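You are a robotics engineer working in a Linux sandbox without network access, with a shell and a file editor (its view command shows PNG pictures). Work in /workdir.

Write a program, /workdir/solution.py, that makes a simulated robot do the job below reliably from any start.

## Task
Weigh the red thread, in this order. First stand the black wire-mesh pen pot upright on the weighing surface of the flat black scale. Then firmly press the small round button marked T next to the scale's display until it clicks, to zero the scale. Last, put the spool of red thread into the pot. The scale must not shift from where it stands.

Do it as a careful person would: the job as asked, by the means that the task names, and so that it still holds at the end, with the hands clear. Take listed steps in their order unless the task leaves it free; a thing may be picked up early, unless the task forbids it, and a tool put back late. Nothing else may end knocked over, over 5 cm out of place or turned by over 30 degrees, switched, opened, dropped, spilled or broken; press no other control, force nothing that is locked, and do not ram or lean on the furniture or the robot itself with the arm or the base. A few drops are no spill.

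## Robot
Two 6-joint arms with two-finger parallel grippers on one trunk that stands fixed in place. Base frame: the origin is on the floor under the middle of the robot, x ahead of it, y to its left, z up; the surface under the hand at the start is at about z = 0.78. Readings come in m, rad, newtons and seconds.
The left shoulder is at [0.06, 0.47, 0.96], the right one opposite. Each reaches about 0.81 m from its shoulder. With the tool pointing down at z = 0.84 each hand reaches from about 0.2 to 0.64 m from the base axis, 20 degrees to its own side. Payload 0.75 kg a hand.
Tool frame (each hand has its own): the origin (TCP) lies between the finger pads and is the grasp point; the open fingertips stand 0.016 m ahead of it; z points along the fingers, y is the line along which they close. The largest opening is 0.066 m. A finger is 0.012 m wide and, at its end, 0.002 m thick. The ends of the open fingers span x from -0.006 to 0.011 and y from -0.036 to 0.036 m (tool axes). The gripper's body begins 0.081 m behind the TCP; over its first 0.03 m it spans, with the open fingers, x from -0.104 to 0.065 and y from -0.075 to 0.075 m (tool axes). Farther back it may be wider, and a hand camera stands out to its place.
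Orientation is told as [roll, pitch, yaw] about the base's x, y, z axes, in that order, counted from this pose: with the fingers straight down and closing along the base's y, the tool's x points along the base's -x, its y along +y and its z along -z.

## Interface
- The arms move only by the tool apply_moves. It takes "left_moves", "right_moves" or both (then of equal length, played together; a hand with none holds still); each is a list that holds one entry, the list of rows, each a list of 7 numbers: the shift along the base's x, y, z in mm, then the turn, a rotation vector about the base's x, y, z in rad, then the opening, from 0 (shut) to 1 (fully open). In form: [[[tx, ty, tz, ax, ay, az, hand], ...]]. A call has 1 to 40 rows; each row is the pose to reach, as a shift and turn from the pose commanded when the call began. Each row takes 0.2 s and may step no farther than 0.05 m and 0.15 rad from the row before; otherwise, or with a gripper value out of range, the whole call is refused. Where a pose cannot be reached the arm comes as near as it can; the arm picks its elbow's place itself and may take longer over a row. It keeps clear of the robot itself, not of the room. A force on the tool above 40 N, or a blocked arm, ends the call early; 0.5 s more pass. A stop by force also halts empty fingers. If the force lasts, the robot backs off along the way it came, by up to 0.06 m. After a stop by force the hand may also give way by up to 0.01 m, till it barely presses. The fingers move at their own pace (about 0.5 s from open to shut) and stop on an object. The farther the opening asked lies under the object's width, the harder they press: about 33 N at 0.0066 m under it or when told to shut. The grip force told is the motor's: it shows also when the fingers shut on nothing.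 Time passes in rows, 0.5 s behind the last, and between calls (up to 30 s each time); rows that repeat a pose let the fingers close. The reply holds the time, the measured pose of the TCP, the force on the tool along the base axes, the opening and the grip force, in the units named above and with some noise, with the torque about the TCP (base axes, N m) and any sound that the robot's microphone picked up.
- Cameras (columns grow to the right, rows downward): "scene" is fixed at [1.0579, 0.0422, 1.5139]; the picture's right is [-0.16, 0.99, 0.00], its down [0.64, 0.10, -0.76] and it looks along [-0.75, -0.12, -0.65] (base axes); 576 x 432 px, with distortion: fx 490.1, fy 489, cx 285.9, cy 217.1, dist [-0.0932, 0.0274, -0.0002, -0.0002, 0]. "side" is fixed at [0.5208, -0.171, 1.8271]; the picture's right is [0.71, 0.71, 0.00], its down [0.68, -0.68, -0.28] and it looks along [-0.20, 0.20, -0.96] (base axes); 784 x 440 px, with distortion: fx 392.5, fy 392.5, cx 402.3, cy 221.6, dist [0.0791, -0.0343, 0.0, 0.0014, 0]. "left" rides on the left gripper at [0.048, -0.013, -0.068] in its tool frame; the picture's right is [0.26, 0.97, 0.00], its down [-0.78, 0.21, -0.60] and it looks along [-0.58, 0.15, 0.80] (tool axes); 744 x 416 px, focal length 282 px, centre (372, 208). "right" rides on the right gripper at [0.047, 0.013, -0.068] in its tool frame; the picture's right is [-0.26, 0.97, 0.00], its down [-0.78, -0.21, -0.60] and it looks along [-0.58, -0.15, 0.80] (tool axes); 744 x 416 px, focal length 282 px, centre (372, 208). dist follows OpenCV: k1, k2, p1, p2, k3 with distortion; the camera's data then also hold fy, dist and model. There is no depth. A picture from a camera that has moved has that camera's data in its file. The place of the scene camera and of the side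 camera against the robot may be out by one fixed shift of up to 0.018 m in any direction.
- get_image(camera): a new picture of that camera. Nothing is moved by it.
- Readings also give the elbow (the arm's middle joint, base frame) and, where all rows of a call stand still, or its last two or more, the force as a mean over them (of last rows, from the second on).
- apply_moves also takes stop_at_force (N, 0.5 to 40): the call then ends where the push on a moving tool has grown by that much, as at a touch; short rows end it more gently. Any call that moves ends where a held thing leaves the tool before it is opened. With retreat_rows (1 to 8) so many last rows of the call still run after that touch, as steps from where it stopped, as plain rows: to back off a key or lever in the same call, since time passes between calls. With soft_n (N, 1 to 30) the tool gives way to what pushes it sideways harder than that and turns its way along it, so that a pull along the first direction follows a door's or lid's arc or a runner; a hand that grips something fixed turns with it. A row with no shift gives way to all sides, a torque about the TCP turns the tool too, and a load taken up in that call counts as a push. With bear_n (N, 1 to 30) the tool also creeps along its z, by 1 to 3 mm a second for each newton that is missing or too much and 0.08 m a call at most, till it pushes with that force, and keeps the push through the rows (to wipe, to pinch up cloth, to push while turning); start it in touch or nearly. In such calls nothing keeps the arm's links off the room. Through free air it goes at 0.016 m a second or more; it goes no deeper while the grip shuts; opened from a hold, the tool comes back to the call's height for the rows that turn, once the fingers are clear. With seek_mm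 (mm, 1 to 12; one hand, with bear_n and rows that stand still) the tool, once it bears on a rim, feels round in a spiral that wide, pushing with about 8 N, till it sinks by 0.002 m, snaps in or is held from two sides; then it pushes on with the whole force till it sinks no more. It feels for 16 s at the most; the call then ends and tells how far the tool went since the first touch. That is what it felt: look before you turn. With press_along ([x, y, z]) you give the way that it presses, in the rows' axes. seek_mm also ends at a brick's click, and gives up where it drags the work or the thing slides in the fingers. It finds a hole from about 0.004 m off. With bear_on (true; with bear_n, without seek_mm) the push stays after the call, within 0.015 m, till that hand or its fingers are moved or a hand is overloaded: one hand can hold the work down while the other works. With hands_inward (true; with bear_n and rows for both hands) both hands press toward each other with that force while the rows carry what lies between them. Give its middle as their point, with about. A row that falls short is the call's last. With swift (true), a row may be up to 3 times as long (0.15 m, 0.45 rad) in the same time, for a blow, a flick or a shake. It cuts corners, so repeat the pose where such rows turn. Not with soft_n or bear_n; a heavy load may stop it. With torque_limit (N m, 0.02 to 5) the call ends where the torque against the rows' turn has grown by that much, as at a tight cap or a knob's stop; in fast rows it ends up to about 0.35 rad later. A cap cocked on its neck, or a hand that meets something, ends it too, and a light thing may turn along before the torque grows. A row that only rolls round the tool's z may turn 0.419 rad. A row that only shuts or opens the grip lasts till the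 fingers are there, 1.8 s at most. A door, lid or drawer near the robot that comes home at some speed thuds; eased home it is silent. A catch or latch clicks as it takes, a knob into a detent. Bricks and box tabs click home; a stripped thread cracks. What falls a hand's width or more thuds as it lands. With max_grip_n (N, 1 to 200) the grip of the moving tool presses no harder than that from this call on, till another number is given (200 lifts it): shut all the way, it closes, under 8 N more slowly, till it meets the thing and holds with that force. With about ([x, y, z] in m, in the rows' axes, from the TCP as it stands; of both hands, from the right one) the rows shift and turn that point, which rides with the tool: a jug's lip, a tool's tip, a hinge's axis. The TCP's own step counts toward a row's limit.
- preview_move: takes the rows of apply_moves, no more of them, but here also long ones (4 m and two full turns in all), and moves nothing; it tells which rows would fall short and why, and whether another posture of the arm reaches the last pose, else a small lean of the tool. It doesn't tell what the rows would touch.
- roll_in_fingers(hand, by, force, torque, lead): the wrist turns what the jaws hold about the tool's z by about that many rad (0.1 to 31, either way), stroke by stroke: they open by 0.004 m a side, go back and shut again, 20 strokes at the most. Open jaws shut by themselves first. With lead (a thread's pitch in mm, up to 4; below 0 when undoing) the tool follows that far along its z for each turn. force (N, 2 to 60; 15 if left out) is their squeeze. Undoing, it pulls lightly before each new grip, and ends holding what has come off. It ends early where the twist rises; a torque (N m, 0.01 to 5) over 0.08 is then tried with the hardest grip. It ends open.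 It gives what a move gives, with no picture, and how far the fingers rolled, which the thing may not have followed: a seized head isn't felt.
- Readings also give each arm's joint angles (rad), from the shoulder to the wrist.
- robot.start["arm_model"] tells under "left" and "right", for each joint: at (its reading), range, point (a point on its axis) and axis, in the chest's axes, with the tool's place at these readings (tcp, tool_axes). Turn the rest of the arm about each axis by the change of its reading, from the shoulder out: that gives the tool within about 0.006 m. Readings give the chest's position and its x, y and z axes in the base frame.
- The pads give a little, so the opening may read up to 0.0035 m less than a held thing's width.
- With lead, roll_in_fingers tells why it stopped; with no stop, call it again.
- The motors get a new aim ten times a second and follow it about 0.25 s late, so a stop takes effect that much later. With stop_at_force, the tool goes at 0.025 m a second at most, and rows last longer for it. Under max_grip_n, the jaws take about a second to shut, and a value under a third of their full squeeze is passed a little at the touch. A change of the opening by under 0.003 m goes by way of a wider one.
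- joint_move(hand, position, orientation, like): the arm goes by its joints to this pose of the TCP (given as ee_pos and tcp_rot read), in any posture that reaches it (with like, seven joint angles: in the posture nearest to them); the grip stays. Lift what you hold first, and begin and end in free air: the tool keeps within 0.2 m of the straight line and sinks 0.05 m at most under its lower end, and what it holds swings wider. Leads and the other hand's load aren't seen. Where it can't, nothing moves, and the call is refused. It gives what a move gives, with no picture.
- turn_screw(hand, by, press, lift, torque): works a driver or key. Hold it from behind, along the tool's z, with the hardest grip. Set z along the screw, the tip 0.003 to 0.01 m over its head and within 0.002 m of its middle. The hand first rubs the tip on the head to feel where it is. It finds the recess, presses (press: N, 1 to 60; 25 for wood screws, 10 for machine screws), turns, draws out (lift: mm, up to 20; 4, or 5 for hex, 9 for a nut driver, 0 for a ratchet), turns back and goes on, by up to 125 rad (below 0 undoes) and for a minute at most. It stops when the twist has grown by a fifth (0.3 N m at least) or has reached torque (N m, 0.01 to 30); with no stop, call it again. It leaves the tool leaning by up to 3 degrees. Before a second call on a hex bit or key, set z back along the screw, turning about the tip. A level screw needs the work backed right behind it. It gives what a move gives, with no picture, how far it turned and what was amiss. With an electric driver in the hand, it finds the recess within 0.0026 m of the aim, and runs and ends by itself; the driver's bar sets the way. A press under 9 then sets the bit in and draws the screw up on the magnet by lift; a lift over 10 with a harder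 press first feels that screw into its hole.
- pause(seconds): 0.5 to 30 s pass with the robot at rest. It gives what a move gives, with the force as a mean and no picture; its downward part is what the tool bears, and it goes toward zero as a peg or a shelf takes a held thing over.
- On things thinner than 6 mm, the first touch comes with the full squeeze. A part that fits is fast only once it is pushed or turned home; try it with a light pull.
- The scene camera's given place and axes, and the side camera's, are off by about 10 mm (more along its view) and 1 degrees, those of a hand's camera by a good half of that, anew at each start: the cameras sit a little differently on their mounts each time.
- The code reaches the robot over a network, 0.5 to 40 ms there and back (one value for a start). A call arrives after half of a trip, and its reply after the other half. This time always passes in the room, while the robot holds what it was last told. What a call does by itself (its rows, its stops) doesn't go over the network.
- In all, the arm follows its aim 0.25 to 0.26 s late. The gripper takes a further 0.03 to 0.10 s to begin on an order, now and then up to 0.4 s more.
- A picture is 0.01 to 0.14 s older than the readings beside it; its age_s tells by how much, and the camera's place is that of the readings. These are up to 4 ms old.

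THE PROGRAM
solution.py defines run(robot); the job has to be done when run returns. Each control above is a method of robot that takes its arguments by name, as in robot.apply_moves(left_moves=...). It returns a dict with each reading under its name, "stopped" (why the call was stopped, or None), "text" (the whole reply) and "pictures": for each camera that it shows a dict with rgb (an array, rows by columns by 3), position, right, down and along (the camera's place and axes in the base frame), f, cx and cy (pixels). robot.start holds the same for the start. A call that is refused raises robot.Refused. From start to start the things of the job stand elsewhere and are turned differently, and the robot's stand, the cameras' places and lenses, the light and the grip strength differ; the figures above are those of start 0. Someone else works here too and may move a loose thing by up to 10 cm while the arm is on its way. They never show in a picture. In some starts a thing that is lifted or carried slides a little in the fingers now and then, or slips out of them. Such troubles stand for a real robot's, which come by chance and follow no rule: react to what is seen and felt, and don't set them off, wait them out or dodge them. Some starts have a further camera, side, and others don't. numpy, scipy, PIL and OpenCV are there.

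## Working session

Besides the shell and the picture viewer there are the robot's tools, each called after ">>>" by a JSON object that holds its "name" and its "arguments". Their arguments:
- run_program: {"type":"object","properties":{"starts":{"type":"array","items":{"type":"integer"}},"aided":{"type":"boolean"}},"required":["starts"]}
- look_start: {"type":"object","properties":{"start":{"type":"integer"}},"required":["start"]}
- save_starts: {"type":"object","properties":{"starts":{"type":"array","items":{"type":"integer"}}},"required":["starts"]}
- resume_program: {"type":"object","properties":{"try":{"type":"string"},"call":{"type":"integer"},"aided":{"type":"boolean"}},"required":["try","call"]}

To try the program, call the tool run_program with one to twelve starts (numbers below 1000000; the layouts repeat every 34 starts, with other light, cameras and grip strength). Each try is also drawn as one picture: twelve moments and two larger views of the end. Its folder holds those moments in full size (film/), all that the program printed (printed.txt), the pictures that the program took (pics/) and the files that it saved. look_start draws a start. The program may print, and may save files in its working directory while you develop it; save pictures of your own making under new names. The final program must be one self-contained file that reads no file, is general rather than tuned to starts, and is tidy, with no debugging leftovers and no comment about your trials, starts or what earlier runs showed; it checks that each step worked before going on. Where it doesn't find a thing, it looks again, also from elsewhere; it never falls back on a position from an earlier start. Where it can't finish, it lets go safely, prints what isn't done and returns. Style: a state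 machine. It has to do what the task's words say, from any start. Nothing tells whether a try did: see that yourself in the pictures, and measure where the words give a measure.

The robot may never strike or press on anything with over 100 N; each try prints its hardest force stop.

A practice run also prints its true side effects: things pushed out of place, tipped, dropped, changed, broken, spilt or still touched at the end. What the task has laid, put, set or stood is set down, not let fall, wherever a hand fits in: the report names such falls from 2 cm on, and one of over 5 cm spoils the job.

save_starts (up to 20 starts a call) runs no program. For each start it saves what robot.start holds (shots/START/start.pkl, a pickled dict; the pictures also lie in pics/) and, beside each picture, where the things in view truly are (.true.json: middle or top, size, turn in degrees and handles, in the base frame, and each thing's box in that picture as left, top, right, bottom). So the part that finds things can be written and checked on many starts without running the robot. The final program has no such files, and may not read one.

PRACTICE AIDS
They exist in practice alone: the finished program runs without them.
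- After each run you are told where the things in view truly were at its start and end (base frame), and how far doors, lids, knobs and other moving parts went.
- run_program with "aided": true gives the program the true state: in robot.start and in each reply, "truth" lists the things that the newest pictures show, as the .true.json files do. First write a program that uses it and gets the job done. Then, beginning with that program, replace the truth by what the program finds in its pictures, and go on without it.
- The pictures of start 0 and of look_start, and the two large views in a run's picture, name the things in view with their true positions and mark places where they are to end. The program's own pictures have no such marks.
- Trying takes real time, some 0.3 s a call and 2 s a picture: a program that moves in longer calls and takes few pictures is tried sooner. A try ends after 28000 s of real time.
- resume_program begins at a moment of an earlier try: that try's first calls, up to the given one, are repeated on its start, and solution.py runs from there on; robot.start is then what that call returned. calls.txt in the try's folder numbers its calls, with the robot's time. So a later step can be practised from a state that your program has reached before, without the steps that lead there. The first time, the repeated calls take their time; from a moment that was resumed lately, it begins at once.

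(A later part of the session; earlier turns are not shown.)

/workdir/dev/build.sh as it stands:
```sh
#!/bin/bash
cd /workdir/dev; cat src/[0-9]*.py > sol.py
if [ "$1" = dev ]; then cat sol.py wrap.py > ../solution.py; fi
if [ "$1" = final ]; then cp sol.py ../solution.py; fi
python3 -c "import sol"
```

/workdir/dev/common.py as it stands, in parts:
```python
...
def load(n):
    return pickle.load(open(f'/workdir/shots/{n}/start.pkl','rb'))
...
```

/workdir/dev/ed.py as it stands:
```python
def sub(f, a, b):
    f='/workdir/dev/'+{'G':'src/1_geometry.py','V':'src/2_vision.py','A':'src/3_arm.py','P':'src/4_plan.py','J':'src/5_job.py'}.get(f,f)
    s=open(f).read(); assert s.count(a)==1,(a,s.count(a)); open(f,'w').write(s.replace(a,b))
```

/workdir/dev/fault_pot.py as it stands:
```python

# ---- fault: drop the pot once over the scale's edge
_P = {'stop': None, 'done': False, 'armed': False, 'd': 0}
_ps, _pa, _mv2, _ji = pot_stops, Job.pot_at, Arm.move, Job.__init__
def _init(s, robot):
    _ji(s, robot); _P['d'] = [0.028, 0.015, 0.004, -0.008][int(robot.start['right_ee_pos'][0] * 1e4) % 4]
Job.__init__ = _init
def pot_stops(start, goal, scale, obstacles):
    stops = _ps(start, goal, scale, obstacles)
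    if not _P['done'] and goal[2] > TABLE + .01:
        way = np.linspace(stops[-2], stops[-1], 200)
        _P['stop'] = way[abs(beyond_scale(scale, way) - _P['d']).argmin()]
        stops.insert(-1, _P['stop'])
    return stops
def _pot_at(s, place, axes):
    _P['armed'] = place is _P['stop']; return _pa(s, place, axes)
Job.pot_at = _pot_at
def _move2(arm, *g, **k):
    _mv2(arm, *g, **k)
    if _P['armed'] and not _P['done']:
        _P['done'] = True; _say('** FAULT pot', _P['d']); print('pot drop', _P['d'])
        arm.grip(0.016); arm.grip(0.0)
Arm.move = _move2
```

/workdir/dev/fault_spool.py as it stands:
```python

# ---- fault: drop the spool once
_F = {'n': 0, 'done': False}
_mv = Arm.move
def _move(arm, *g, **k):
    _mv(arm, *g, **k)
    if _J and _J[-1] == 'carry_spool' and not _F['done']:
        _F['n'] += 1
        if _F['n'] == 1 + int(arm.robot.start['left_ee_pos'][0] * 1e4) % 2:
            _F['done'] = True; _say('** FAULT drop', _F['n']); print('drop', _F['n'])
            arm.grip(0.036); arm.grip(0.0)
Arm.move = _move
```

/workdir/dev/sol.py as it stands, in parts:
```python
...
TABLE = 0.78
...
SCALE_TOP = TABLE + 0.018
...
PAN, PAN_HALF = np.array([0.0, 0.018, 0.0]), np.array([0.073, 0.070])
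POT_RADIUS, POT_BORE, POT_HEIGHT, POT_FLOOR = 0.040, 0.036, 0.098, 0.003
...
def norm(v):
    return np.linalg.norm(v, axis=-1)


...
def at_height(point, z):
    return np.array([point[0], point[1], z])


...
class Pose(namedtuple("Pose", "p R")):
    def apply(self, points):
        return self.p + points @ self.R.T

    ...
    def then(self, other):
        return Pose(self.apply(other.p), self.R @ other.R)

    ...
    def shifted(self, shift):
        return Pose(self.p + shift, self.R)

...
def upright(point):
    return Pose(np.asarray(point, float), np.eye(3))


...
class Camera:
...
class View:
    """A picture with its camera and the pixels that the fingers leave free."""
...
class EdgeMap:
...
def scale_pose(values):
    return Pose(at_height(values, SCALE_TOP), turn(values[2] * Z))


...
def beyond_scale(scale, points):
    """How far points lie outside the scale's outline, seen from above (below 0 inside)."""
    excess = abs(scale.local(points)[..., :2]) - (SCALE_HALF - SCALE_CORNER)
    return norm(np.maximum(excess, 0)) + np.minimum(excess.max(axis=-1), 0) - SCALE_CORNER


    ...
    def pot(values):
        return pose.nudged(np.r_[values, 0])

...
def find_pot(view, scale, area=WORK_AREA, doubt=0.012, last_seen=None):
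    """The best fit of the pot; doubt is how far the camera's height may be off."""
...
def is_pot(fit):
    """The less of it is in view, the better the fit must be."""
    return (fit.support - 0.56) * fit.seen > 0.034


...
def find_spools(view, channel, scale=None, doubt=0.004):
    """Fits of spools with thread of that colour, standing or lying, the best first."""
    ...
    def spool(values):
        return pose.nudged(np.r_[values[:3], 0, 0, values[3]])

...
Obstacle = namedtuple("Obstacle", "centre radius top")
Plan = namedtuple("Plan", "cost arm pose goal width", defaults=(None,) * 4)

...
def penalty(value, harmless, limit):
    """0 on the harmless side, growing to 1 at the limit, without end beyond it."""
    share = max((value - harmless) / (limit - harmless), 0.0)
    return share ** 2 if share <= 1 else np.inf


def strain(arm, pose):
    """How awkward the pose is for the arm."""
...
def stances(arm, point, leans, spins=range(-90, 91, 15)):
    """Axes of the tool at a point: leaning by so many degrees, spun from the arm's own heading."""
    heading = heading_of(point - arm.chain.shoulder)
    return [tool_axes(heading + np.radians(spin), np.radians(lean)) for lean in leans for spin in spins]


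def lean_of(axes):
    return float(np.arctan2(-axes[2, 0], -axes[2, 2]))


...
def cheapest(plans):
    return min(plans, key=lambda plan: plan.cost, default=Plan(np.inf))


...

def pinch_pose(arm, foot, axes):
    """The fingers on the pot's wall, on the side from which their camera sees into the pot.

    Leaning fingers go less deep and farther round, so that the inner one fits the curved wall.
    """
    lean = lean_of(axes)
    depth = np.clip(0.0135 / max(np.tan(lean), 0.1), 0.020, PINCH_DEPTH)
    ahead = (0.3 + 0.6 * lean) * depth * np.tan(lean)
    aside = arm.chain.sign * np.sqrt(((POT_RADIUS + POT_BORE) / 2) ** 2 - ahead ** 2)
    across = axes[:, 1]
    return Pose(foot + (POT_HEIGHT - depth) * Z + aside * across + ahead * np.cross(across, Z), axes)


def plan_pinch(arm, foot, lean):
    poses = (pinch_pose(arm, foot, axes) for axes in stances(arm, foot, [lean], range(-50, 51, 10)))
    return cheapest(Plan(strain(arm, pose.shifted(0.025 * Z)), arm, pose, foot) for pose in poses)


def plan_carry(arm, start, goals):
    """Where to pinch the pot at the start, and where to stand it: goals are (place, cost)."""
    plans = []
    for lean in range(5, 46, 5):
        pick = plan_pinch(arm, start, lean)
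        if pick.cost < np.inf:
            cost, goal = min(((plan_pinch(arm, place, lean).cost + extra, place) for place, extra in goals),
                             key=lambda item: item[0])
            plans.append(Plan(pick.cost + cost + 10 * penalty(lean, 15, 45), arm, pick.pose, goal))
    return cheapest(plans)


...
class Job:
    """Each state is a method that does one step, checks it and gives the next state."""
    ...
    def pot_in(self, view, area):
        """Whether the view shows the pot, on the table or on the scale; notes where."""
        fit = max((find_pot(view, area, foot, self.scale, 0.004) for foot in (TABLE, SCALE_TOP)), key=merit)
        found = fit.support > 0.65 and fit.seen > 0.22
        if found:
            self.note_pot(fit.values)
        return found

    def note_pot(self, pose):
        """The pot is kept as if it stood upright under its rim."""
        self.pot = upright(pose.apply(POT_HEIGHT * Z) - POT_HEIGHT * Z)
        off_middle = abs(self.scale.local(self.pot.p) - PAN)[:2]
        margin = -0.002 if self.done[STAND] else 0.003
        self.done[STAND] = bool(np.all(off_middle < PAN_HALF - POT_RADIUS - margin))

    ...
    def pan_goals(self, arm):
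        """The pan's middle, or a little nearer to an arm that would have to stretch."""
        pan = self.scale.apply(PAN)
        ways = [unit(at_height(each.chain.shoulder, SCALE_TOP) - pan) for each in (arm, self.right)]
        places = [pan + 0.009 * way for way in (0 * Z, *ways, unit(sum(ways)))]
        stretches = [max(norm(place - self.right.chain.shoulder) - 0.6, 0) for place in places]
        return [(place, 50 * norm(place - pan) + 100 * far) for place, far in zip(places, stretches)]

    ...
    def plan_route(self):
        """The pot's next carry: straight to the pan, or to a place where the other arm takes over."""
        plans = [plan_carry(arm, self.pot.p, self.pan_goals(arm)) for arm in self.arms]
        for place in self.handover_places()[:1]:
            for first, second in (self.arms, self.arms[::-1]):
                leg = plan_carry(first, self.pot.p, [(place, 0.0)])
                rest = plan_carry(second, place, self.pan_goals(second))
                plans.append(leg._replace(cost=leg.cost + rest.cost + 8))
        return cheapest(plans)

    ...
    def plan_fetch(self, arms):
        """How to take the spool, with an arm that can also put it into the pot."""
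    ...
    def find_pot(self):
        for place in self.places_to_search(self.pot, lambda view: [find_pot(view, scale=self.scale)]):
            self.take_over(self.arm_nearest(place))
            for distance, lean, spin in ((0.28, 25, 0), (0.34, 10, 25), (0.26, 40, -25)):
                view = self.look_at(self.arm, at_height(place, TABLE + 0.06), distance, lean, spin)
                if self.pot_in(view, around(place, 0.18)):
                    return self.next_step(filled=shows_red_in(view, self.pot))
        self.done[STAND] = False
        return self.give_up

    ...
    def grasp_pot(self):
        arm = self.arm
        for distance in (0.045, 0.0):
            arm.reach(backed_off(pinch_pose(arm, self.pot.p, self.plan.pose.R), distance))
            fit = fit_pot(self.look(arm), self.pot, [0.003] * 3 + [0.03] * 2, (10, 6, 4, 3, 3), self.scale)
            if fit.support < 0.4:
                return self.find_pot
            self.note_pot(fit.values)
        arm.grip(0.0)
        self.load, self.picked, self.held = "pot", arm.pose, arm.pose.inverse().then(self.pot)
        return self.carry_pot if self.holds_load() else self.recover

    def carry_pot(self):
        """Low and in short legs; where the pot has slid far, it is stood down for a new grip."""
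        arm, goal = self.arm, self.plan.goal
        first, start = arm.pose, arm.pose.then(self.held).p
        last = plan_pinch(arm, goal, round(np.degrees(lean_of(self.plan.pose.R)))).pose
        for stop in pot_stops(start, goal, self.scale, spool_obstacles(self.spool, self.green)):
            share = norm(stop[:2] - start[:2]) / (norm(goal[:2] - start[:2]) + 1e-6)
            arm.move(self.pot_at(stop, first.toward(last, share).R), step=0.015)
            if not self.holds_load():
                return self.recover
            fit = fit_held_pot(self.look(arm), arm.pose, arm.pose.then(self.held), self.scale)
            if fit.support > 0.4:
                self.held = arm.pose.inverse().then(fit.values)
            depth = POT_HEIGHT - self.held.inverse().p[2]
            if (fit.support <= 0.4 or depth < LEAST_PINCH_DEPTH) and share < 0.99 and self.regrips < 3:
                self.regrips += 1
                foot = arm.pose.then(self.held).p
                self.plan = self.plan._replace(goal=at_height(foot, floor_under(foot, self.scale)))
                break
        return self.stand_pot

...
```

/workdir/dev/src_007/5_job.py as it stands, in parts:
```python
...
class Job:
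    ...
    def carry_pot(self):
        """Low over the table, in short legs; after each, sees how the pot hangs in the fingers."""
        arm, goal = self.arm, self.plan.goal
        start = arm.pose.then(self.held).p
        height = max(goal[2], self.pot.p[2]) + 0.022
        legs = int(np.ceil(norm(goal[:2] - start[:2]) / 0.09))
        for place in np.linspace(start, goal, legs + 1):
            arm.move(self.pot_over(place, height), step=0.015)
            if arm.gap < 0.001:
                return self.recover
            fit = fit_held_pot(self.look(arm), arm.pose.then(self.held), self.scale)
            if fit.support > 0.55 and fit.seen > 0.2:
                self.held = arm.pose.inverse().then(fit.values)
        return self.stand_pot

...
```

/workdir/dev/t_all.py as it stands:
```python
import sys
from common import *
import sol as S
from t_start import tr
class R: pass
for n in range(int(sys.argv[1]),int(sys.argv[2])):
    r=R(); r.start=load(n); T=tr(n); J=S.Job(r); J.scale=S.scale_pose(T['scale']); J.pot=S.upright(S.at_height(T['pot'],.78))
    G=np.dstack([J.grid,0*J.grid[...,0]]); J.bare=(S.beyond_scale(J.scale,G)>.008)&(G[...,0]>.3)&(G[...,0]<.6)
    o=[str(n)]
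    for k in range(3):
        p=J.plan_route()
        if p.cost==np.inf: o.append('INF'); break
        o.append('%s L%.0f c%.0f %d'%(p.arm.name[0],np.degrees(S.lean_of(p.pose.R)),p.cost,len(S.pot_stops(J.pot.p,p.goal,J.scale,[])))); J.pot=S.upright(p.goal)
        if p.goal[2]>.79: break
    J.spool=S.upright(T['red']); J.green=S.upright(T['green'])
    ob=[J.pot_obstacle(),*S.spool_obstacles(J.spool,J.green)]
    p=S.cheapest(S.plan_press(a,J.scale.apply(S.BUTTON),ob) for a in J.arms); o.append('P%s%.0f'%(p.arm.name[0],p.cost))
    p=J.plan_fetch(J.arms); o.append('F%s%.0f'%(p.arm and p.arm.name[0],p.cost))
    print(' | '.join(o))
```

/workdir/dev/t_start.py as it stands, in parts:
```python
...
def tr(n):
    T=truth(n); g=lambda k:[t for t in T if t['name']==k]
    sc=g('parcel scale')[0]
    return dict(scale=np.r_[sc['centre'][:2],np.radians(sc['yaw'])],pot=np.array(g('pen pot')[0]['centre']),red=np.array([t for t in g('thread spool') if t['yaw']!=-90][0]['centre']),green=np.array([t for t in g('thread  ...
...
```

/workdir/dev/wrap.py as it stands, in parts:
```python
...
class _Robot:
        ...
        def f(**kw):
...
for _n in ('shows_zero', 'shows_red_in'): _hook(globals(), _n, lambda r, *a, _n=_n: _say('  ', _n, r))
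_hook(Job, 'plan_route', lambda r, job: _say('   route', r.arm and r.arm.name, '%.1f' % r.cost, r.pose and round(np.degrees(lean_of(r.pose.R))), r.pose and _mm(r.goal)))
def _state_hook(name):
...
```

```bash
cd /workdir/dev; python3 - <<'E'
from ed import sub
sub('P','Plan = namedtuple("Plan", "cost arm pose goal width", defaults=(None,) * 4)','Plan = namedtuple("Plan", "cost arm pose goal axes width", defaults=(None,) * 5)')
sub('P','''def pinch_pose(arm, foot, axes):
    """The fingers on the pot's wall, on the side from which their camera sees into the pot.

    Leaning fingers go less deep and farther round, so that the inner one fits the curved wall.
''','''def pinch_pose(arm, pot, axes):
    """The fingers on the pot's wall, on the side from which their camera sees into the pot.

    The axes are the tool's in the pot's frame.  Leaning fingers go less deep and farther round,
    so that the inner one fits the curved wall.
''')
sub('P','''    return Pose(foot + (POT_HEIGHT - depth) * Z + aside * across + ahead * np.cross(across, Z), axes)


def plan_pinch(arm, foot, lean):
    poses = (pinch_pose(arm, foot, axes) for axes in stances(arm, foot, [lean], range(-50, 51, 10)))
    return cheapest(Plan(strain(arm, pose.shifted(0.025 * Z)), arm, pose, foot) for pose in poses)


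def plan_carry(arm, start, goals):
    """Where to pinch the pot at the start, and where to stand it: goals are (place, cost)."""
    plans = []
    for lean in range(5, 46, 5):
        pick = plan_pinch(arm, start, lean)
        if pick.cost < np.inf:
            cost, goal = min(((plan_pinch(arm, place, lean).cost + extra, place) for place, extra in goals),
                             key=lambda item: item[0])
            plans.append(Plan(pick.cost + cost + 10 * penalty(lean, 15, 45), arm, pick.pose, goal))
    return cheapest(plans)
''','''    tips = (POT_HEIGHT - depth) * Z + aside * across + ahead * np.cross(across, Z)
    return pot.then(Pose(tips, axes))


def plan_pinch(arm, pot, lean):
    plans = []
    for axes in stances(arm, pot.p, [lean], range(-50, 51, 10)):
        pose = pinch_pose(arm, pot, axes)
        plans.append(Plan(strain(arm, pose.shifted(0.025 * Z)), arm, pose, axes=axes))
    return cheapest(plans)


def plan_carry(arm, pot, goals):
    """Where to pinch the pot, and where to stand it: goals are (place, cost)."""
    plans = []
    for lean in range(5, 46, 5):
        pick = plan_pinch(arm, pot, lean)
        for place, cost in goals:
            cost += pick.cost + plan_pinch(arm, upright(place), lean).cost + 10 * penalty(lean, 15, 45)
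            plans.append(pick._replace(cost=cost, goal=place))
    return cheapest(plans)
''')
sub('J','''        """Whether the view shows the pot, on the table or on the scale; notes where."""
        fit = max((find_pot(view, area, foot, self.scale, 0.004) for foot in (TABLE, SCALE_TOP)), key=merit)
        found = fit.support > 0.65 and fit.seen > 0.22
        if found:
            self.note_pot(fit.values)
        return found
''','''        """Whether the view shows the pot; notes where."""
        fit = find_pot(view, self.scale, area, 0.004, self.pot)
        if is_pot(fit):
            self.note_pot(fit.values)
        return is_pot(fit)
''')
sub('J','''        """The pot is kept as if it stood upright under its rim."""
        self.pot = upright(pose.apply(POT_HEIGHT * Z) - POT_HEIGHT * Z)
''','''        """Unless it clearly leans, the pot is taken to stand upright under its rim."""
        stands = pose.R[2, 2] > np.cos(np.radians(10))
        self.pot = upright(pose.apply(POT_HEIGHT * Z) - POT_HEIGHT * Z) if stands else pose
''')
sub('J','bool(np.all(off_middle < PAN_HALF - POT_RADIUS - margin))','bool(stands and np.all(off_middle < PAN_HALF - POT_RADIUS - margin))')
sub('J','plans = [plan_carry(arm, self.pot.p, self.pan_goals(arm))','plans = [plan_carry(arm, self.pot, self.pan_goals(arm))')
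sub('J','leg = plan_carry(first, self.pot.p,','leg = plan_carry(first, self.pot,')
sub('J','rest = plan_carry(second, place,','rest = plan_carry(second, upright(place),')
sub('J','[find_pot(view, scale=self.scale)]','[find_pot(view, self.scale)]')
sub('J','pinch_pose(arm, self.pot.p, self.plan.pose.R)','pinch_pose(arm, self.pot, self.plan.axes)')
sub('J','''        first, start = arm.pose, arm.pose.then(self.held).p
        last = plan_pinch(arm, goal, round(np.degrees(lean_of(self.plan.pose.R)))).pose
''','''        start = arm.pose.then(self.held).p
        first, self.pot = Pose(arm.pose.p, self.pot.R.T @ arm.pose.R), upright(start)
        last = plan_pinch(arm, upright(goal), round(np.degrees(lean_of(self.plan.axes)))).pose
''')
sub('wrap.py','np.degrees(lean_of(r.pose.R))','np.degrees(lean_of(r.axes))')
sub('t_all.py','S.lean_of(p.pose.R)','S.lean_of(p.axes)')
E
./build.sh; cat t_start.py | head -30; awk '/FAULT drop/{f=1} f' ../runs/014_start32/trace.txt | grep -v "   scale \|shows_red\|find_spools 1" | sed 's/pen\[.*red/red/; s/cpu [0-9]*//' | cut -c1-230 | sed -n 10,50p
```

```text
import sys,time
from common import *
import sol as S
def tr(n):
    T=truth(n); g=lambda k:[t for t in T if t['name']==k]
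    sc=g('parcel scale')[0]
    return dict(scale=np.r_[sc['centre'][:2],np.radians(sc['yaw'])],pot=np.array(g('pen pot')[0]['centre']),red=np.array([t for t in g('thread spool') if t['yaw']!=-90][0]['centre']),green=np.array([t for t in g('thread spool') if t['yaw']==-90][0]['centre']))
if __name__=='__main__':
  for n in range(int(sys.argv[1]),int(sys.argv[2])):
    s=load(n); T=tr(n); out=[]
    for c in('scene','side'):
        if c not in s['pictures']: continue
        v=S.View(S.Camera(s['pictures'][c])); t=time.process_time()
        f=S.find_scale(v); dy=(np.degrees(f.values[2]-T['scale'][2])+180)%360-180
        o='S %3d %4d %.2f'%(1000*S.norm(f.values[:2]-T['scale'][:2]),dy,f.support)
        f=S.find_pot(v); o+=' P %3d %.2f'%(1000*S.norm(f.values.p[:2]-T['pot'][:2]),f.support)
        for ch,k in((0,'red'),(1,'green')):
            o+=' '+k[0].upper()+' '+','.join('%d%s/%.2f'%(1000*S.norm(f.values.p[:2]-T[k][:2]),'' if f.values.R[2,2]>.5 else 'L',f.support) for f in S.find_spools(v,ch))
        out.append(o.ljust(58))
    print(n,'|'.join(out),'%.1f'%(time.process_time()-t),flush=True)
   find_pot  ([441.0, 13.0, 796.8], 'tilt 0.9') 0.93/0.51
   find_pot  ([438.2, 10.6, 798.5], 'tilt 0.2') 0.95/0.52
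== find_spool #102  red[682.0, -236.0, 794.0]/t90
  #103 r n7 d[-24.7, -92.2, -41.1] g1.00  F [7.34, 10.75, -0.21] gap 0.0659  at [305.7, -154.2, 930.5] err [0.6, -2.1, -0.5] w0.357
  look 31 #104 red[682.0, -236.0, 794.0]/t90
   find_spools 0 ([681.0, -249.1, 794.1], 'tilt 90.0') 0.95/10.19
== approach_spool #104  red[682.0, -236.0, 794.0]/t90
  #105 r n17 d[310.0, -203.6, -12.6] g0.76  F [-15.29, 0.22, -0.38] gap 0.0498  at [611.9, -354.6, 928.9] err [-2.2, -0.8, -2.1] w0.500
  #106 r n13 d[45.0, 73.1, -91.1] g0.76  F [-21.34, -10.15, 20.53] gap 0.0498  at [674.4, -298.2, 879.3]
== recover #106  red[682.0, -236.0, 794.0]/t90
  #107 r n5 d[0.0, 0.0, 0.0] g0.76  F [-20.96, -10.04, 20.97] gap 0.0498  at [674.2, -298.2, 878.0]
== find_pot #107  red[682.0, -236.0, 794.0]/t90
  #108 r n7 d[-34.3, -44.4, 71.1] g0.76  F [18.92, 2.58, -4.66] gap 0.0498  at [626.5, -325.0, 891.8]
== recover #108  red[682.0, -236.0, 794.0]/t90
  #109 r n5 d[0.0, 0.0, 0.0] g0.76  F [18.0, 2.23, -4.99] gap 0.0498  at [626.3, -325.0, 892.0]
== find_pot #109  red[682.0, -236.0, 794.0]/t90
  #110 r n6 d[-19.0, -29.0, 36.4] g0.76  F [18.54, 1.19, -3.12] gap 0.0498  at [608.8, -354.2, 930.2] err [0.3, -1.2, -0.8] w0.496
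  #111 r n19 d[-268.1, 303.5, 25.8] g1.00  F [-7.16, -12.1, -3.03] gap 0.0659  at [338.4, -59.7, 966.2] err [0.5, 1.9, 0.7] w0.454
  look 32 #112 red[682.0, -236.0, 794.0]/t90
   find_pot  ([439.0, 10.6, 796.4], 'tilt 0.9') 0.94/0.50
   find_pot  ([436.5, 8.3, 798.0], 'tilt 0.2') 0.97/0.50
== find_spool #112  red[682.0, -236.0, 794.0]/t90
  #113 r n14 d[224.8, -200.1, -34.9] g1.00  F [-14.34, -6.85, -2.03] gap 0.0659  at [558.4, -257.7, 929.1] err [0.5, -1.1, -1.9] w0.486
  look 33 #114 red[682.0, -236.0, 794.0]/t90
   find_spools 0 ([682.2, -241.1, 793.0], 'tilt 90.0') 0.99/14.00
== approach_spool #114  red[682.0, -236.0, 794.0]/t90
  #115 r n11 d[54.1, -97.2, -6.4] g0.76  F [-16.61, 0.18, -0.8] gap 0.05  at [616.6, -348.4, 930.8] err [-0.4, -0.3, -0.2] w0.506
  #116 r n13 d[42.4, 74.4, -94.1] g0.76  F [-17.68, -3.97, 3.47] gap 0.05  at [658.7, -277.8, 835.0] err [-0.3, 1.4, 0.0] w0.537
  look 34 #117 red[682.0, -236.0, 794.0]/t90
   find_spools 0 ([680.0, -243.1, 798.5], 'tilt 90.0') 0.51/20.77
== find_spool #117  red[682.0, -236.0, 794.0]/t90
  #118 r n11 d[-45.2, -75.2, 112.4] g0.76  F [18.89, 1.62, -2.85] gap 0.05  at [617.4, -348.4, 933.4] err [0.4, -1.4, 2.4] w0.508
  #119 r n11 d[-51.7, 109.2, -12.2] g1.00  F [-14.01, -7.68, -2.02] gap 0.066  at [558.4, -247.3, 930.8] err [-0.8, 2.7, -0.2] w0.490
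  look 35 #120 red[682.0, -236.0, 794.0]/t90
   find_spools 0 ([681.9, -240.8, 793.2], 'tilt 90.0') 0.96/14.05
== approach_spool #120  red[682.0, -236.0, 794.0]/t90
  #121 r n11 d[55.3, -109.9, -8.0] g0.76  F [-16.67, 0.12, -1.15] gap 0.0504  at [617.2, -349.9, 928.6] err [0.5, -2.5, -2.4] w0.505
  #122 r n13 d[41.4, 76.3, -91.6] g0.76  F [-17.43, -3.69, 3.52] gap 0.0504  at [658.1, -277.3, 835.1] err [-0.6, 1.6, -0.1] w0.535
  look 36 #123 red[682.0, -236.0, 794.0]/t90
   find_spools 0 ([679.5, -242.1, 798.8], 'tilt 90.0') 0.51/20.67
== find_spool #123  red[682.0, -236.0, 794.0]/t90
```

```bash
cd /workdir/dev; python3 - <<'E'
from ed import sub
sub('J','''        """Whether the view shows the red spool; notes where, and the green one too."""
        red, green = ([fit.values for fit in find_spools(view, channel, self.scale) if fit.support > 0.55]
                      for channel in (0, 1))
        self.spool, self.green = (red or [self.spool])[0], (green or [self.green])[0]
        return bool(red)
''','''        """Whether the view shows the red spool; a good fit also tells its pose, or the green one's."""
        red, green = (find_spools(view, channel, self.scale) for channel in (0, 1))
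        self.spool, self.green = (fits[0].values if fits and fits[0].support > 0.55 else known
                                  for fits, known in ((red, self.spool), (green, self.green)))
        return any(self.spool and norm(fit.values.p - self.spool.p) < 0.01 for fit in red)
''')
E
./build.sh; cat > t_room.py <<'E'
import sys,time
from common import *
import sol as S
from t_start import tr
for n in range(int(sys.argv[1]),int(sys.argv[2])):
    s=load(n); T=tr(n); out=[]; sc=S.scale_pose(T['scale'])
    for c in('scene','side'):
        if c not in s['pictures']: continue
        v=S.View(S.Camera(s['pictures'][c])); f=S.find_pot(v,sc)
        out.append('%3d %.2f t%.0f'%(1000*S.norm(f.values.p[:2]-T['pot'][:2]),f.support,np.degrees(np.arccos(f.values.R[2,2]))))
    print(n,' | '.join(out),'gap %.0f'%(1000*S.beyond_scale(sc,T['pot'])-40),flush=True)
E
export OMP_NUM_THREADS=1; python3 t_room.py 0 20 > /tmp/a.txt & python3 t_room.py 20 40 > /tmp/b.txt; wait; paste /tmp/a.txt /tmp/b.txt | column -t -s$'\t'
```

```text
bash: column: command not found
```

```bash
paste /tmp/a.txt /tmp/b.txt | expand -t 48
```

```text
0  18 0.93 t1 |  41 0.88 t2 gap 190             20  24 0.87 t2 |   5 0.91 t1 gap 93
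1  22 0.97 t1 |  11 0.96 t1 gap 192             21  12 0.97 t2 |  28 0.96 t2 gap 170
2  28 0.97 t1 |   8 0.73 t0 gap 228             22  20 0.97 t1 |  13 0.91 t1 gap 30
3  15 0.80 t1 |   3 0.89 t1 gap 160             23  29 0.94 t1 |  14 0.88 t1 gap 176
4  25 1.00 t1 |  13 0.66 t0 gap 115             24  35 0.96 t1 |  12 0.96 t1 gap 63
5   5 1.00 t0 |  27 0.87 t0 gap 98              25  10 0.96 t1 |  25 0.96 t1 gap 139
6  18 0.94 t2 |  10 0.97 t1 gap 65              26   6 0.97 t2 |  12 0.90 t1 gap 157
7  19 0.96 t1 |   8 0.97 t2 gap 106             27  16 0.99 t1 |  15 0.97 t1 gap 109
8   7 0.94 t0 |   3 0.96 t1 gap 116             28  26 0.97 t1 |  16 0.79 t1 gap 208
9  14 0.97 t1 |  23 0.96 t1 gap 189             29   7 0.90 t1 |  12 0.89 t1 gap 67
10  12 0.94 t0 |  17 0.93 t2 gap 72             30  16 1.00 t1 |  11 0.95 t1 gap 57
11   5 0.69 t4 |   3 0.95 t1 gap 114            31  40 0.96 t1 |  19 0.88 t1 gap 210
12  21 0.87 t1 |  15 0.96 t1 gap 176            32  12 0.92 t1 |  15 0.98 t1 gap 63
13  10 0.96 t1 |  10 0.96 t1 gap 115            33  10 0.96 t1 |  12 0.84 t1 gap 44
14  22 0.99 t1 |   9 0.94 t1 gap 89             34  11 0.77 t1 |   2 0.79 t0 gap 190
15  20 0.91 t0 |  12 0.92 t1 gap 270            35  30 0.99 t1 |   6 0.81 t1 gap 192
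16  30 0.98 t0 |  21 0.55 t1 gap 118            36  17 0.99 t1 |   5 0.99 t1 gap 228
17  28 0.91 t0 |   6 0.92 t1 gap 66             37  16 0.93 t1 |  16 0.58 t1 gap 160
18   6 0.99 t1 |  19 0.96 t1 gap 88             38  23 0.97 t0 |  13 0.93 t1 gap 115
19  12 0.91 t1 |  20 0.82 t1 gap 129            39  29 0.98 t0 |   7 0.89 t1 gap 98
```

```bash
cd /workdir/dev; ./build.sh dev; cat fault_spool.py fault_pot.py >> ../solution.py
```

```text
(no output)
```

>>> {"name": "run_program", "arguments": {"starts": [10,17,3,20,24,27,32,1,2,13,22,30], "aided": true}}

```text
start 10: the program ran to its end; ended at 251 s after 128 calls; force stops 0; side effects: none; picture: runs/015_start10/film.png
truly, at the start (base frame, m): pen pot middle [0.5, 0.105, 0.829], turned 130.0 degrees; parcel scale pan top [0.402, -0.091, 0.798], turned -88.0 degrees; parcel scale tare button middle [0.3, -0.151, 0.799], slid to -0.0 (shut 0.0, open 0.002); thread spool middle [0.402, -0.331, 0.801], turned 84.0 degrees; parcel scale middle [0.384, -0.092, 0.789], turned -88.0 degrees; thread spool middle [0.35, -0.28, 0.801], turned -90.0 degrees; pack of black mini mesh middle [0.711, -0.31, 0.877]
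truly, at the end (base frame, m): pen pot middle [0.402, -0.089, 0.847], turned 28.0 degrees; parcel scale pan top [0.402, -0.091, 0.798], turned -88.0 degrees; parcel scale tare button middle [0.3, -0.15, 0.799], slid to -0.0 (shut 0.0, open 0.002); thread spool middle [0.404, -0.084, 0.816], turned 135.0 degrees; parcel scale middle [0.384, -0.092, 0.789], turned -88.0 degrees; thread spool middle [0.35, -0.28, 0.801], turned -90.0 degrees
truly, parts that move: parcel scale tare button slides from 0 (shut) to 2 (open) mm: -0 at the start, -0 to 2 on the way, -0 at the end
pot drop 0.004
drop 1
fisc fipo appo grpo capo recover fipo appo grpo capo stpo fipo zesc fisp apsp grsp casp recover fipo fisp apsp grsp casp puspin chre finish

start 17: the program ran to its end; ended at 250 s after 129 calls; force stops 0; side effects: none; picture: runs/015_start17/film.png
truly, at the start (base frame, m): pen pot middle [0.347, 0.173, 0.829], turned 35.0 degrees; parcel scale pan top [0.437, -0.05, 0.798], turned -109.0 degrees; parcel scale tare button middle [0.321, -0.068, 0.799], slid to -0.0 (shut 0.0, open 0.002); thread spool middle [0.471, -0.305, 0.801], turned -119.0 degrees; parcel scale middle [0.42, -0.044, 0.789], turned -109.0 degrees; thread spool middle [0.385, -0.357, 0.801], turned -90.0 degrees
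truly, at the end (base frame, m): pen pot middle [0.443, -0.048, 0.847], turned -11.0 degrees; parcel scale pan top [0.437, -0.05, 0.798], turned -109.0 degrees; parcel scale tare button middle [0.321, -0.068, 0.799], slid to -0.0 (shut 0.0, open 0.002); thread spool middle [0.447, -0.055, 0.816], turned -7.0 degrees; parcel scale middle [0.42, -0.044, 0.789], turned -109.0 degrees; thread spool middle [0.385, -0.357, 0.801], turned -90.0 degrees
truly, parts that move: parcel scale tare button slides from 0 (shut) to 2 (open) mm: -0 at the start, -0 to 2 on the way, -0 at the end
pot drop -0.008
drop 1
fisc fipo appo grpo capo stpo fipo appo grpo capo stpo fipo zesc fisp apsp grsp casp recover fipo fisp apsp grsp casp puspin chre finish

start 3: the program ran to its end; ended at 261 s after 132 calls; force stops 0; side effects: pen pot tipped; pen pot was dropped, not set down; pen pot was let fall 5 cm into its place; picture: runs/015_start3/film.png
truly, at the start (base frame, m): pen pot middle [0.365, 0.065, 0.829], turned -82.0 degrees; parcel scale pan top [0.522, -0.241, 0.798], turned -112.0 degrees; parcel scale tare button middle [0.405, -0.254, 0.799], slid to -0.0 (shut 0.0, open 0.002); thread spool middle [0.449, -0.446, 0.801], turned 44.0 degrees; parcel scale middle [0.505, -0.234, 0.789], turned -112.0 degrees; thread spool middle [0.385, -0.47, 0.801], turned -90.0 degrees; pack of black mini mesh middle [0.711, -0.41, 0.877]; white headband middle [0.759, 0.647, 0.887]; small wicker basket middle [0.778, -0.437, 0.867], turned -92.0 degrees; pack of navy mini mesh middle [0.794, -0.42, 0.88]
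truly, at the end (base frame, m): pen pot middle [0.54, -0.047, 0.82], turned -30.0 degrees; parcel scale pan top [0.522, -0.241, 0.798], turned -112.0 degrees; parcel scale tare button middle [0.405, -0.254, 0.799], slid to -0.0 (shut 0.0, open 0.002); thread spool middle [0.449, -0.446, 0.801], turned 44.0 degrees; parcel scale middle [0.505, -0.234, 0.789], turned -112.0 degrees; thread spool middle [0.385, -0.47, 0.801], turned -90.0 degrees
truly, parts that move: parcel scale tare button slides from 0 (shut) to 2 (open) mm: -0 at the start, -0 to -0 on the way, -0 at the end; left flap of the cork carton turns from 0 (shut) to 110 (open) degrees: 104 at the start, 104 to 104 on the way, 104 at the end; front flap of the cork carton turns from 0 (shut) to 110 (open) degrees: 78 at the start, 78 to 78 on the way, 78 at the end; right flap of the cork carton turns from 0 (shut) to 110 (open) degrees: 112 at the start, 112 to 112 on the way, 112 at the end
pot drop 0.015
Not done: stand the pot on the scale; zero the scale; put the red thread into the pot
fisc fipo appo appo grpo capo recover fipo giup finish

start 20: the program ran to its end; ended at 255 s after 125 calls; force stops 0; side effects: pen pot tipped; pen pot was let fall 4 cm into its place; picture: runs/015_start20/film.png
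truly, at the start (base frame, m): pen pot middle [0.359, 0.156, 0.829], turned -60.0 degrees; parcel scale pan top [0.464, -0.055, 0.798], turned -86.0 degrees; parcel scale tare button middle [0.365, -0.118, 0.799], slid to -0.0 (shut 0.0, open 0.002); thread spool middle [0.406, -0.282, 0.801], turned 15.0 degrees; parcel scale middle [0.446, -0.056, 0.789], turned -86.0 degrees; thread spool middle [0.352, -0.28, 0.801], turned -90.0 degrees
truly, at the end (base frame, m): pen pot middle [0.417, 0.108, 0.82], turned -175.0 degrees; parcel scale pan top [0.464, -0.055, 0.798], turned -85.0 degrees; parcel scale tare button middle [0.365, -0.118, 0.799], slid to -0.0 (shut 0.0, open 0.002); thread spool middle [0.406, -0.282, 0.801], turned 15.0 degrees; parcel scale middle [0.446, -0.056, 0.789], turned -85.0 degrees; thread spool middle [0.352, -0.28, 0.801], turned -90.0 degrees
truly, parts that move: parcel scale tare button slides from 0 (shut) to 2 (open) mm: -0 at the start, -0 to -0 on the way, -0 at the end; front flap of the cork carton turns from 0 (shut) to 110 (open) degrees: 78 at the start, 78 to 78 on the way, 78 at the end; left flap of the cork carton turns from 0 (shut) to 110 (open) degrees: 104 at the start, 104 to 104 on the way, 104 at the end; right flap of the cork carton turns from 0 (shut) to 110 (open) degrees: 112 at the start, 112 to 112 on the way, 112 at the end
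pot drop 0.004
Not done: stand the pot on the scale; zero the scale; put the red thread into the pot
fisc fipo appo grpo capo recover fipo giup finish

start 24: the program ran to its end; ended at 244 s after 124 calls; force stops 0; side effects: none; picture: runs/015_start24/film.png
truly, at the start (base frame, m): pen pot middle [0.407, 0.149, 0.829], turned -80.0 degrees; parcel scale pan top [0.463, -0.042, 0.798], turned -93.0 degrees; parcel scale tare button middle [0.356, -0.092, 0.799], slid to -0.0 (shut 0.0, open 0.002); thread spool middle [0.472, -0.197, 0.801], turned -134.0 degrees; parcel scale middle [0.445, -0.041, 0.789], turned -93.0 degrees; thread spool middle [0.435, -0.342, 0.801], turned -90.0 degrees
truly, at the end (base frame, m): pen pot middle [0.456, -0.046, 0.847], turned 173.0 degrees; parcel scale pan top [0.463, -0.042, 0.798], turned -93.0 degrees; parcel scale tare button middle [0.356, -0.092, 0.799], slid to -0.0 (shut 0.0, open 0.002); thread spool middle [0.465, -0.031, 0.823], turned -103.0 degrees; parcel scale middle [0.445, -0.041, 0.789], turned -93.0 degrees; thread spool middle [0.435, -0.342, 0.801], turned -90.0 degrees
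truly, parts that move: parcel scale tare button slides from 0 (shut) to 2 (open) mm: -0 at the start, -0 to 2 on the way, -0 at the end
pot drop 0.015
drop 1
fisc fipo appo grpo capo recover fipo appo grpo capo stpo fipo zesc fisp apsp grsp casp recover fipo fisp apsp grsp casp puspin chre finish

start 27: the program ran to its end; ended at 241 s after 134 calls; force stops 0; side effects: none; picture: runs/015_start27/film.png
truly, at the start (base frame, m): pen pot middle [0.39, 0.114, 0.829], turned 105.0 degrees; parcel scale pan top [0.506, -0.106, 0.798], turned -42.0 degrees; parcel scale tare button middle [0.477, -0.22, 0.799], slid to -0.0 (shut 0.0, open 0.002); thread spool middle [0.438, -0.336, 0.801], turned -111.0 degrees; parcel scale middle [0.494, -0.119, 0.789], turned -42.0 degrees; thread spool middle [0.385, -0.344, 0.801], turned -90.0 degrees
truly, at the end (base frame, m): pen pot middle [0.505, -0.115, 0.847], turned 124.0 degrees; parcel scale pan top [0.506, -0.106, 0.798], turned -42.0 degrees; parcel scale tare button middle [0.477, -0.22, 0.799], slid to -0.0 (shut 0.0, open 0.002); thread spool middle [0.522, -0.101, 0.823], turned -77.0 degrees; parcel scale middle [0.494, -0.119, 0.789], turned -42.0 degrees; thread spool middle [0.385, -0.344, 0.801], turned -90.0 degrees
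truly, parts that move: parcel scale tare button slides from 0 (shut) to 2 (open) mm: -0 at the start, -0 to 2 on the way, -0 at the end
pot drop 0.015
drop 1
fisc fipo appo grpo capo stpo fipo appo grpo capo recover fipo appo grpo capo stpo fipo zesc fisp apsp grsp casp recover fipo fisp apsp grsp casp puspin chre finish

start 32: the program ran to its end; ended at 195 s after 99 calls; force stops 0; side effects: none; picture: runs/015_start32/film.png
truly, at the start (base frame, m): pen pot middle [0.399, 0.207, 0.829], turned -167.0 degrees; parcel scale pan top [0.448, 0.015, 0.798], turned -94.0 degrees; parcel scale tare button middle [0.341, -0.034, 0.799], slid to -0.0 (shut 0.0, open 0.002); thread spool middle [0.511, -0.187, 0.801], turned -16.0 degrees; parcel scale middle [0.43, 0.016, 0.789], turned -94.0 degrees; thread spool middle [0.339, -0.28, 0.801], turned -90.0 degrees
truly, at the end (base frame, m): pen pot middle [0.439, 0.006, 0.847], turned 62.0 degrees; parcel scale pan top [0.448, 0.015, 0.798], turned -94.0 degrees; parcel scale tare button middle [0.341, -0.033, 0.799], slid to -0.0 (shut 0.0, open 0.002); thread spool middle [0.652, 0.09, 0.795], turned 38.0 degrees; parcel scale middle [0.43, 0.016, 0.789], turned -94.0 degrees; thread spool middle [0.339, -0.28, 0.801], turned -90.0 degrees
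truly, parts that move: parcel scale tare button slides from 0 (shut) to 2 (open) mm: -0 at the start, -0 to 2 on the way, -0 at the end
pot drop 0.004
drop 2
Not done: put the red thread into the pot
fisc fipo appo grpo capo recover fipo appo grpo capo stpo fipo zesc fisp apsp grsp casp recover fipo fisp apsp giup finish

start 1: the program ran to its end; ended at 285 s after 155 calls; force stops 0; side effects: none; picture: runs/015_start1/film.png
truly, at the start (base frame, m): pen pot middle [0.477, 0.13, 0.829], turned -86.0 degrees; parcel scale pan top [0.563, -0.21, 0.798], turned -103.0 degrees; parcel scale tare button middle [0.449, -0.241, 0.799], slid to -0.0 (shut 0.0, open 0.002); thread spool middle [0.556, -0.47, 0.801], turned 94.0 degrees; parcel scale middle [0.545, -0.206, 0.789], turned -103.0 degrees; thread spool middle [0.482, -0.38, 0.801], turned -90.0 degrees
truly, at the end (base frame, m): pen pot middle [0.571, -0.205, 0.847], turned -147.0 degrees; parcel scale pan top [0.563, -0.21, 0.798], turned -103.0 degrees; parcel scale tare button middle [0.449, -0.24, 0.799], slid to -0.0 (shut 0.0, open 0.002); thread spool middle [0.587, -0.195, 0.823], turned 121.0 degrees; parcel scale middle [0.545, -0.206, 0.789], turned -103.0 degrees; thread spool middle [0.482, -0.38, 0.801], turned -90.0 degrees
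truly, parts that move: parcel scale tare button slides from 0 (shut) to 2 (open) mm: -0 at the start, -0 to 2 on the way, -0 at the end; front flap of the cork carton turns from 0 (shut) to 110 (open) degrees: 78 at the start, 78 to 78 on the way, 78 at the end; left flap of the cork carton turns from 0 (shut) to 110 (open) degrees: 104 at the start, 104 to 104 on the way, 104 at the end
pot drop 0.004
drop 1
fisc fipo appo grpo capo stpo fipo appo grpo capo recover fipo appo grpo capo stpo fipo zesc fisp apsp grsp casp recover fipo fisp apsp grsp casp puspin chre finish

start 2: the program ran to its end; ended at 252 s after 127 calls; force stops 0; side effects: none; picture: runs/015_start2/film.png
truly, at the start (base frame, m): pen pot middle [0.472, 0.324, 0.829], turned -166.0 degrees; parcel scale pan top [0.548, -0.021, 0.798], turned -78.0 degrees; parcel scale tare button middle [0.457, -0.097, 0.799], slid to -0.0 (shut 0.0, open 0.002); thread spool middle [0.494, -0.246, 0.801], turned -29.0 degrees; parcel scale middle [0.53, -0.025, 0.789], turned -78.0 degrees; thread spool middle [0.435, -0.224, 0.801], turned -90.0 degrees
truly, at the end (base frame, m): pen pot middle [0.542, -0.03, 0.847], turned 53.0 degrees; parcel scale pan top [0.548, -0.021, 0.798], turned -78.0 degrees; parcel scale tare button middle [0.457, -0.097, 0.799], slid to -0.0 (shut 0.0, open 0.002); thread spool middle [0.556, -0.016, 0.823], turned 14.0 degrees; parcel scale middle [0.53, -0.025, 0.789], turned -78.0 degrees; thread spool middle [0.435, -0.224, 0.801], turned -90.0 degrees
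truly, parts that move: parcel scale tare button slides from 0 (shut) to 2 (open) mm: -0 at the start, -0 to 2 on the way, -0 at the end
pot drop 0.004
drop 1
fisc fipo appo grpo capo recover fipo appo grpo capo stpo fipo zesc fisp apsp grsp casp recover fipo fisp apsp grsp casp puspin chre finish

start 13: the program ran to its end; ended at 248 s after 125 calls; force stops 0; side effects: none; picture: runs/015_start13/film.png
truly, at the start (base frame, m): pen pot middle [0.39, 0.15, 0.829], turned -179.0 degrees; parcel scale pan top [0.429, -0.097, 0.798], turned -98.0 degrees; parcel scale tare button middle [0.318, -0.138, 0.799], slid to -0.0 (shut 0.0, open 0.002); thread spool middle [0.476, -0.386, 0.801], turned 62.0 degrees; parcel scale middle [0.411, -0.095, 0.789], turned -98.0 degrees; thread spool middle [0.385, -0.39, 0.801], turned -90.0 degrees
truly, at the end (base frame, m): pen pot middle [0.415, -0.101, 0.847], turned 96.0 degrees; parcel scale pan top [0.429, -0.097, 0.798], turned -98.0 degrees; parcel scale tare button middle [0.318, -0.138, 0.799], slid to -0.0 (shut 0.0, open 0.002); thread spool middle [0.422, -0.086, 0.823], turned 124.0 degrees; parcel scale middle [0.411, -0.095, 0.789], turned -98.0 degrees; thread spool middle [0.385, -0.39, 0.801], turned -90.0 degrees
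truly, parts that move: parcel scale tare button slides from 0 (shut) to 2 (open) mm: -0 at the start, -0 to 2 on the way, -0 at the end; front flap of the cork carton turns from 0 (shut) to 110 (open) degrees: 78 at the start, 78 to 78 on the way, 78 at the end
pot drop 0.004
drop 1
fisc fipo appo grpo capo recover fipo appo grpo capo stpo fipo zesc fisp apsp grsp casp recover fipo fisp apsp grsp casp puspin chre finish

start 22: the program ran to its end; ended at 239 s after 124 calls; force stops 0; side effects: none; picture: runs/015_start22/film.png
truly, at the start (base frame, m): pen pot middle [0.466, 0.055, 0.829], turned 175.0 degrees; parcel scale pan top [0.428, -0.1, 0.798], turned -90.0 degrees; parcel scale tare button middle [0.324, -0.155, 0.799], slid to -0.0 (shut 0.0, open 0.002); thread spool middle [0.507, -0.297, 0.801], turned 78.0 degrees; parcel scale middle [0.41, -0.1, 0.789], turned -90.0 degrees; thread spool middle [0.33, -0.33, 0.801], turned -90.0 degrees; pack of black mini mesh middle [0.711, -0.36, 0.877]
truly, at the end (base frame, m): pen pot middle [0.417, -0.095, 0.847], turned -122.0 degrees; parcel scale pan top [0.428, -0.1, 0.798], turned -90.0 degrees; parcel scale tare button middle [0.324, -0.155, 0.799], slid to -0.0 (shut 0.0, open 0.002); thread spool middle [0.41, -0.087, 0.823], turned 99.0 degrees; parcel scale middle [0.41, -0.1, 0.789], turned -90.0 degrees; thread spool middle [0.33, -0.33, 0.801], turned -90.0 degrees
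truly, parts that move: parcel scale tare button slides from 0 (shut) to 2 (open) mm: -0 at the start, -0 to 2 on the way, -0 at the end
pot drop 0.028
drop 1
fisc fipo appo grpo capo recover fipo appo grpo capo stpo fipo zesc fisp apsp grsp casp recover fipo fisp apsp grsp casp puspin chre finish

start 30: the program ran to its end; ended at 284 s after 154 calls; force stops 0; side effects: none; picture: runs/015_start30/film.png
truly, at the start (base frame, m): pen pot middle [0.51, 0.092, 0.829], turned 82.0 degrees; parcel scale pan top [0.582, -0.08, 0.798], turned -79.0 degrees; parcel scale tare button middle [0.49, -0.153, 0.799], slid to -0.0 (shut 0.0, open 0.002); thread spool middle [0.478, -0.302, 0.801], turned -154.0 degrees; parcel scale middle [0.564, -0.083, 0.789], turned -79.0 degrees; thread spool middle [0.435, -0.351, 0.801], turned -90.0 degrees
truly, at the end (base frame, m): pen pot middle [0.58, -0.083, 0.847], turned 71.0 degrees; parcel scale pan top [0.582, -0.08, 0.798], turned -79.0 degrees; parcel scale tare button middle [0.49, -0.153, 0.799], slid to -0.0 (shut 0.0, open 0.002); thread spool middle [0.58, -0.096, 0.816], turned -82.0 degrees; parcel scale middle [0.564, -0.083, 0.789], turned -79.0 degrees; thread spool middle [0.435, -0.351, 0.801], turned -90.0 degrees
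truly, parts that move: parcel scale tare button slides from 0 (shut) to 2 (open) mm: -0 at the start, -0 to 2 on the way, -0 at the end
pot drop -0.008
drop 1
fisc fipo appo grpo capo stpo fipo appo grpo capo recover fipo appo grpo capo stpo fipo zesc fisp apsp grsp casp recover fipo fisp apsp grsp casp puspin chre finish
```

```bash
cd /workdir/dev; python3 - <<'E'
import glob,re,numpy as np
n=0
for f in sorted(glob.glob('../runs/0*/trace.txt')):
    if int(f[8:11])<4: continue
    n+=1; prev=None; st=None; o=[]
    for l in open(f):
        if l.startswith('=='): pst=st; st=l.split()[1]
        m=re.search(r'look \d+.*pen\[(.*?)\]/t\S+ red\[(.*?)\]',l)
        if m:
            cur=np.array([eval(m.group(1)),eval(m.group(2))])
            if prev is not None:
                d=np.linalg.norm((cur-prev)[:,:2],axis=1); dz=abs(cur-prev)[:,2]
                for k in(0,1):
                    if d[k]>12 and dz[k]<2 and not(st.startswith('carry') or lst.startswith('carry')): o.append('%s %s->%s %s>%s'%('pot red'.split()[k],prev[k][:2],cur[k].astype(int),lst,st))
            prev=cur; lst=st
    if o: print(f[8:-10],o)
print(n)
E
cat > t_moved.py <<'E'
import sys
from common import *
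import sol as S
from t_start import tr
class R: pass
rng=np.random.default_rng(1); N=0;bad=0
for n in range(int(sys.argv[1]),int(sys.argv[2])):
    r=R(); r.start=load(n); T=tr(n); J=S.Job(r); J.scale=S.scale_pose(T['scale']); J.green=S.upright(T['green'])
    G=np.dstack([J.grid,0*J.grid[...,0]]); o=[]
    def moved(p,rad,others):
        while 1:
            a=rng.uniform(0,6.3); q=p+rng.uniform(.05,.1)*np.array([np.cos(a),np.sin(a),0])
            if S.beyond_scale(J.scale,q)>rad+.008 and all(S.norm((q-c)[:2])>rad+rr+.008 for c,rr in others): return q
    for k in range(4):
        J.bare=(S.beyond_scale(J.scale,G)>.008)&(G[...,0]>.3)&(G[...,0]<.6)
        q=moved(T['pot'],.04,[(T['red'],.014),(T['green'],.014)]); J.pot=S.upright(S.at_height(q,.78))
        p=J.plan_route()
        if p.cost==np.inf: o.append('POT%s'%q[:2].round(3))
    J.pot=S.upright(J.scale.apply(S.PAN))
    for k in range(6):
        q=moved(T['red'],.014,[(T['green'],.014)]); J.spool=S.upright(q); p=J.plan_fetch(J.arms)
        if p.cost==np.inf: o.append('RED%s g%.0f s%.0f'%(q[:2].round(3),1000*S.norm(q-T['green'])-28,1000*S.beyond_scale(J.scale,q)-14))
    print(n,*o,flush=True)
E
export OMP_NUM_THREADS=1; python3 t_moved.py 0 17 > /tmp/a.txt & python3 t_moved.py 17 34 > /tmp/b.txt; wait; cat /tmp/a.txt /tmp/b.txt | grep ' '
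```

```text
006_start3 ['pot [365.  65.]->[347  -9 829] find_pot>grasp_pot']
007_start0 ['pot [385. 216.]->[444 136 829] approach_pot>grasp_pot']
008_start14 ['pot [387.  -5.]->[395  75 829] find_pot>approach_pot']
008_start20 ['pot [359. 156.]->[373  82 829] approach_pot>grasp_pot']
008_start8 ['pot [339.  -6.]->[421  29 829] find_pot>approach_pot']
009_start13 ['pot [390. 150.]->[377 210 829] find_pot>approach_pot']
009_start16 ['pot [448. 167.]->[388  94 829] find_pot>approach_pot', 'pot [394.  93.]->[364 139 836] grasp_pot>grasp_pot', 'pot [396.  91.]->[365 139 833] grasp_pot>grasp_pot']
009_start18 ['pot [400.  31.]->[363 -13 829] find_pot>approach_pot']
009_start24 ['pot [379. 193.]->[415 146 873] grasp_pot>grasp_pot', 'pot [415. 146.]->[379 193 872] grasp_pot>grasp_pot']
009_start25 ['pot [442. 169.]->[485 132 873] grasp_pot>grasp_pot']
010_start22 ['pot [466.  55.]->[462 137 829] find_pot>approach_pot']
010_start27 ['red [ 438. -336.]->[ 433 -422  801] find_spool>approach_spool']
010_start33 ['pot [476.  57.]->[431 103 829] find_pot>approach_pot']
013_start18 ['pot [400.  31.]->[367 -50 829] find_pot>approach_pot']
013_start3 ['red [ 449. -446.]->[ 546 -351  802] grasp_spool>find_pot']
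013_start7 ['pot [409.  83.]->[384 -10 829] find_pot>approach_pot']
014_start17 ['pot [389.  42.]->[381 -43 847] find_pot>approach_pot']
015_start2 ['red [ 494. -246.]->[ 499 -234  801] grasp_spool>find_pot']
015_start3 ['pot [365.  65.]->[405 120 829] find_pot>approach_pot']
62
```

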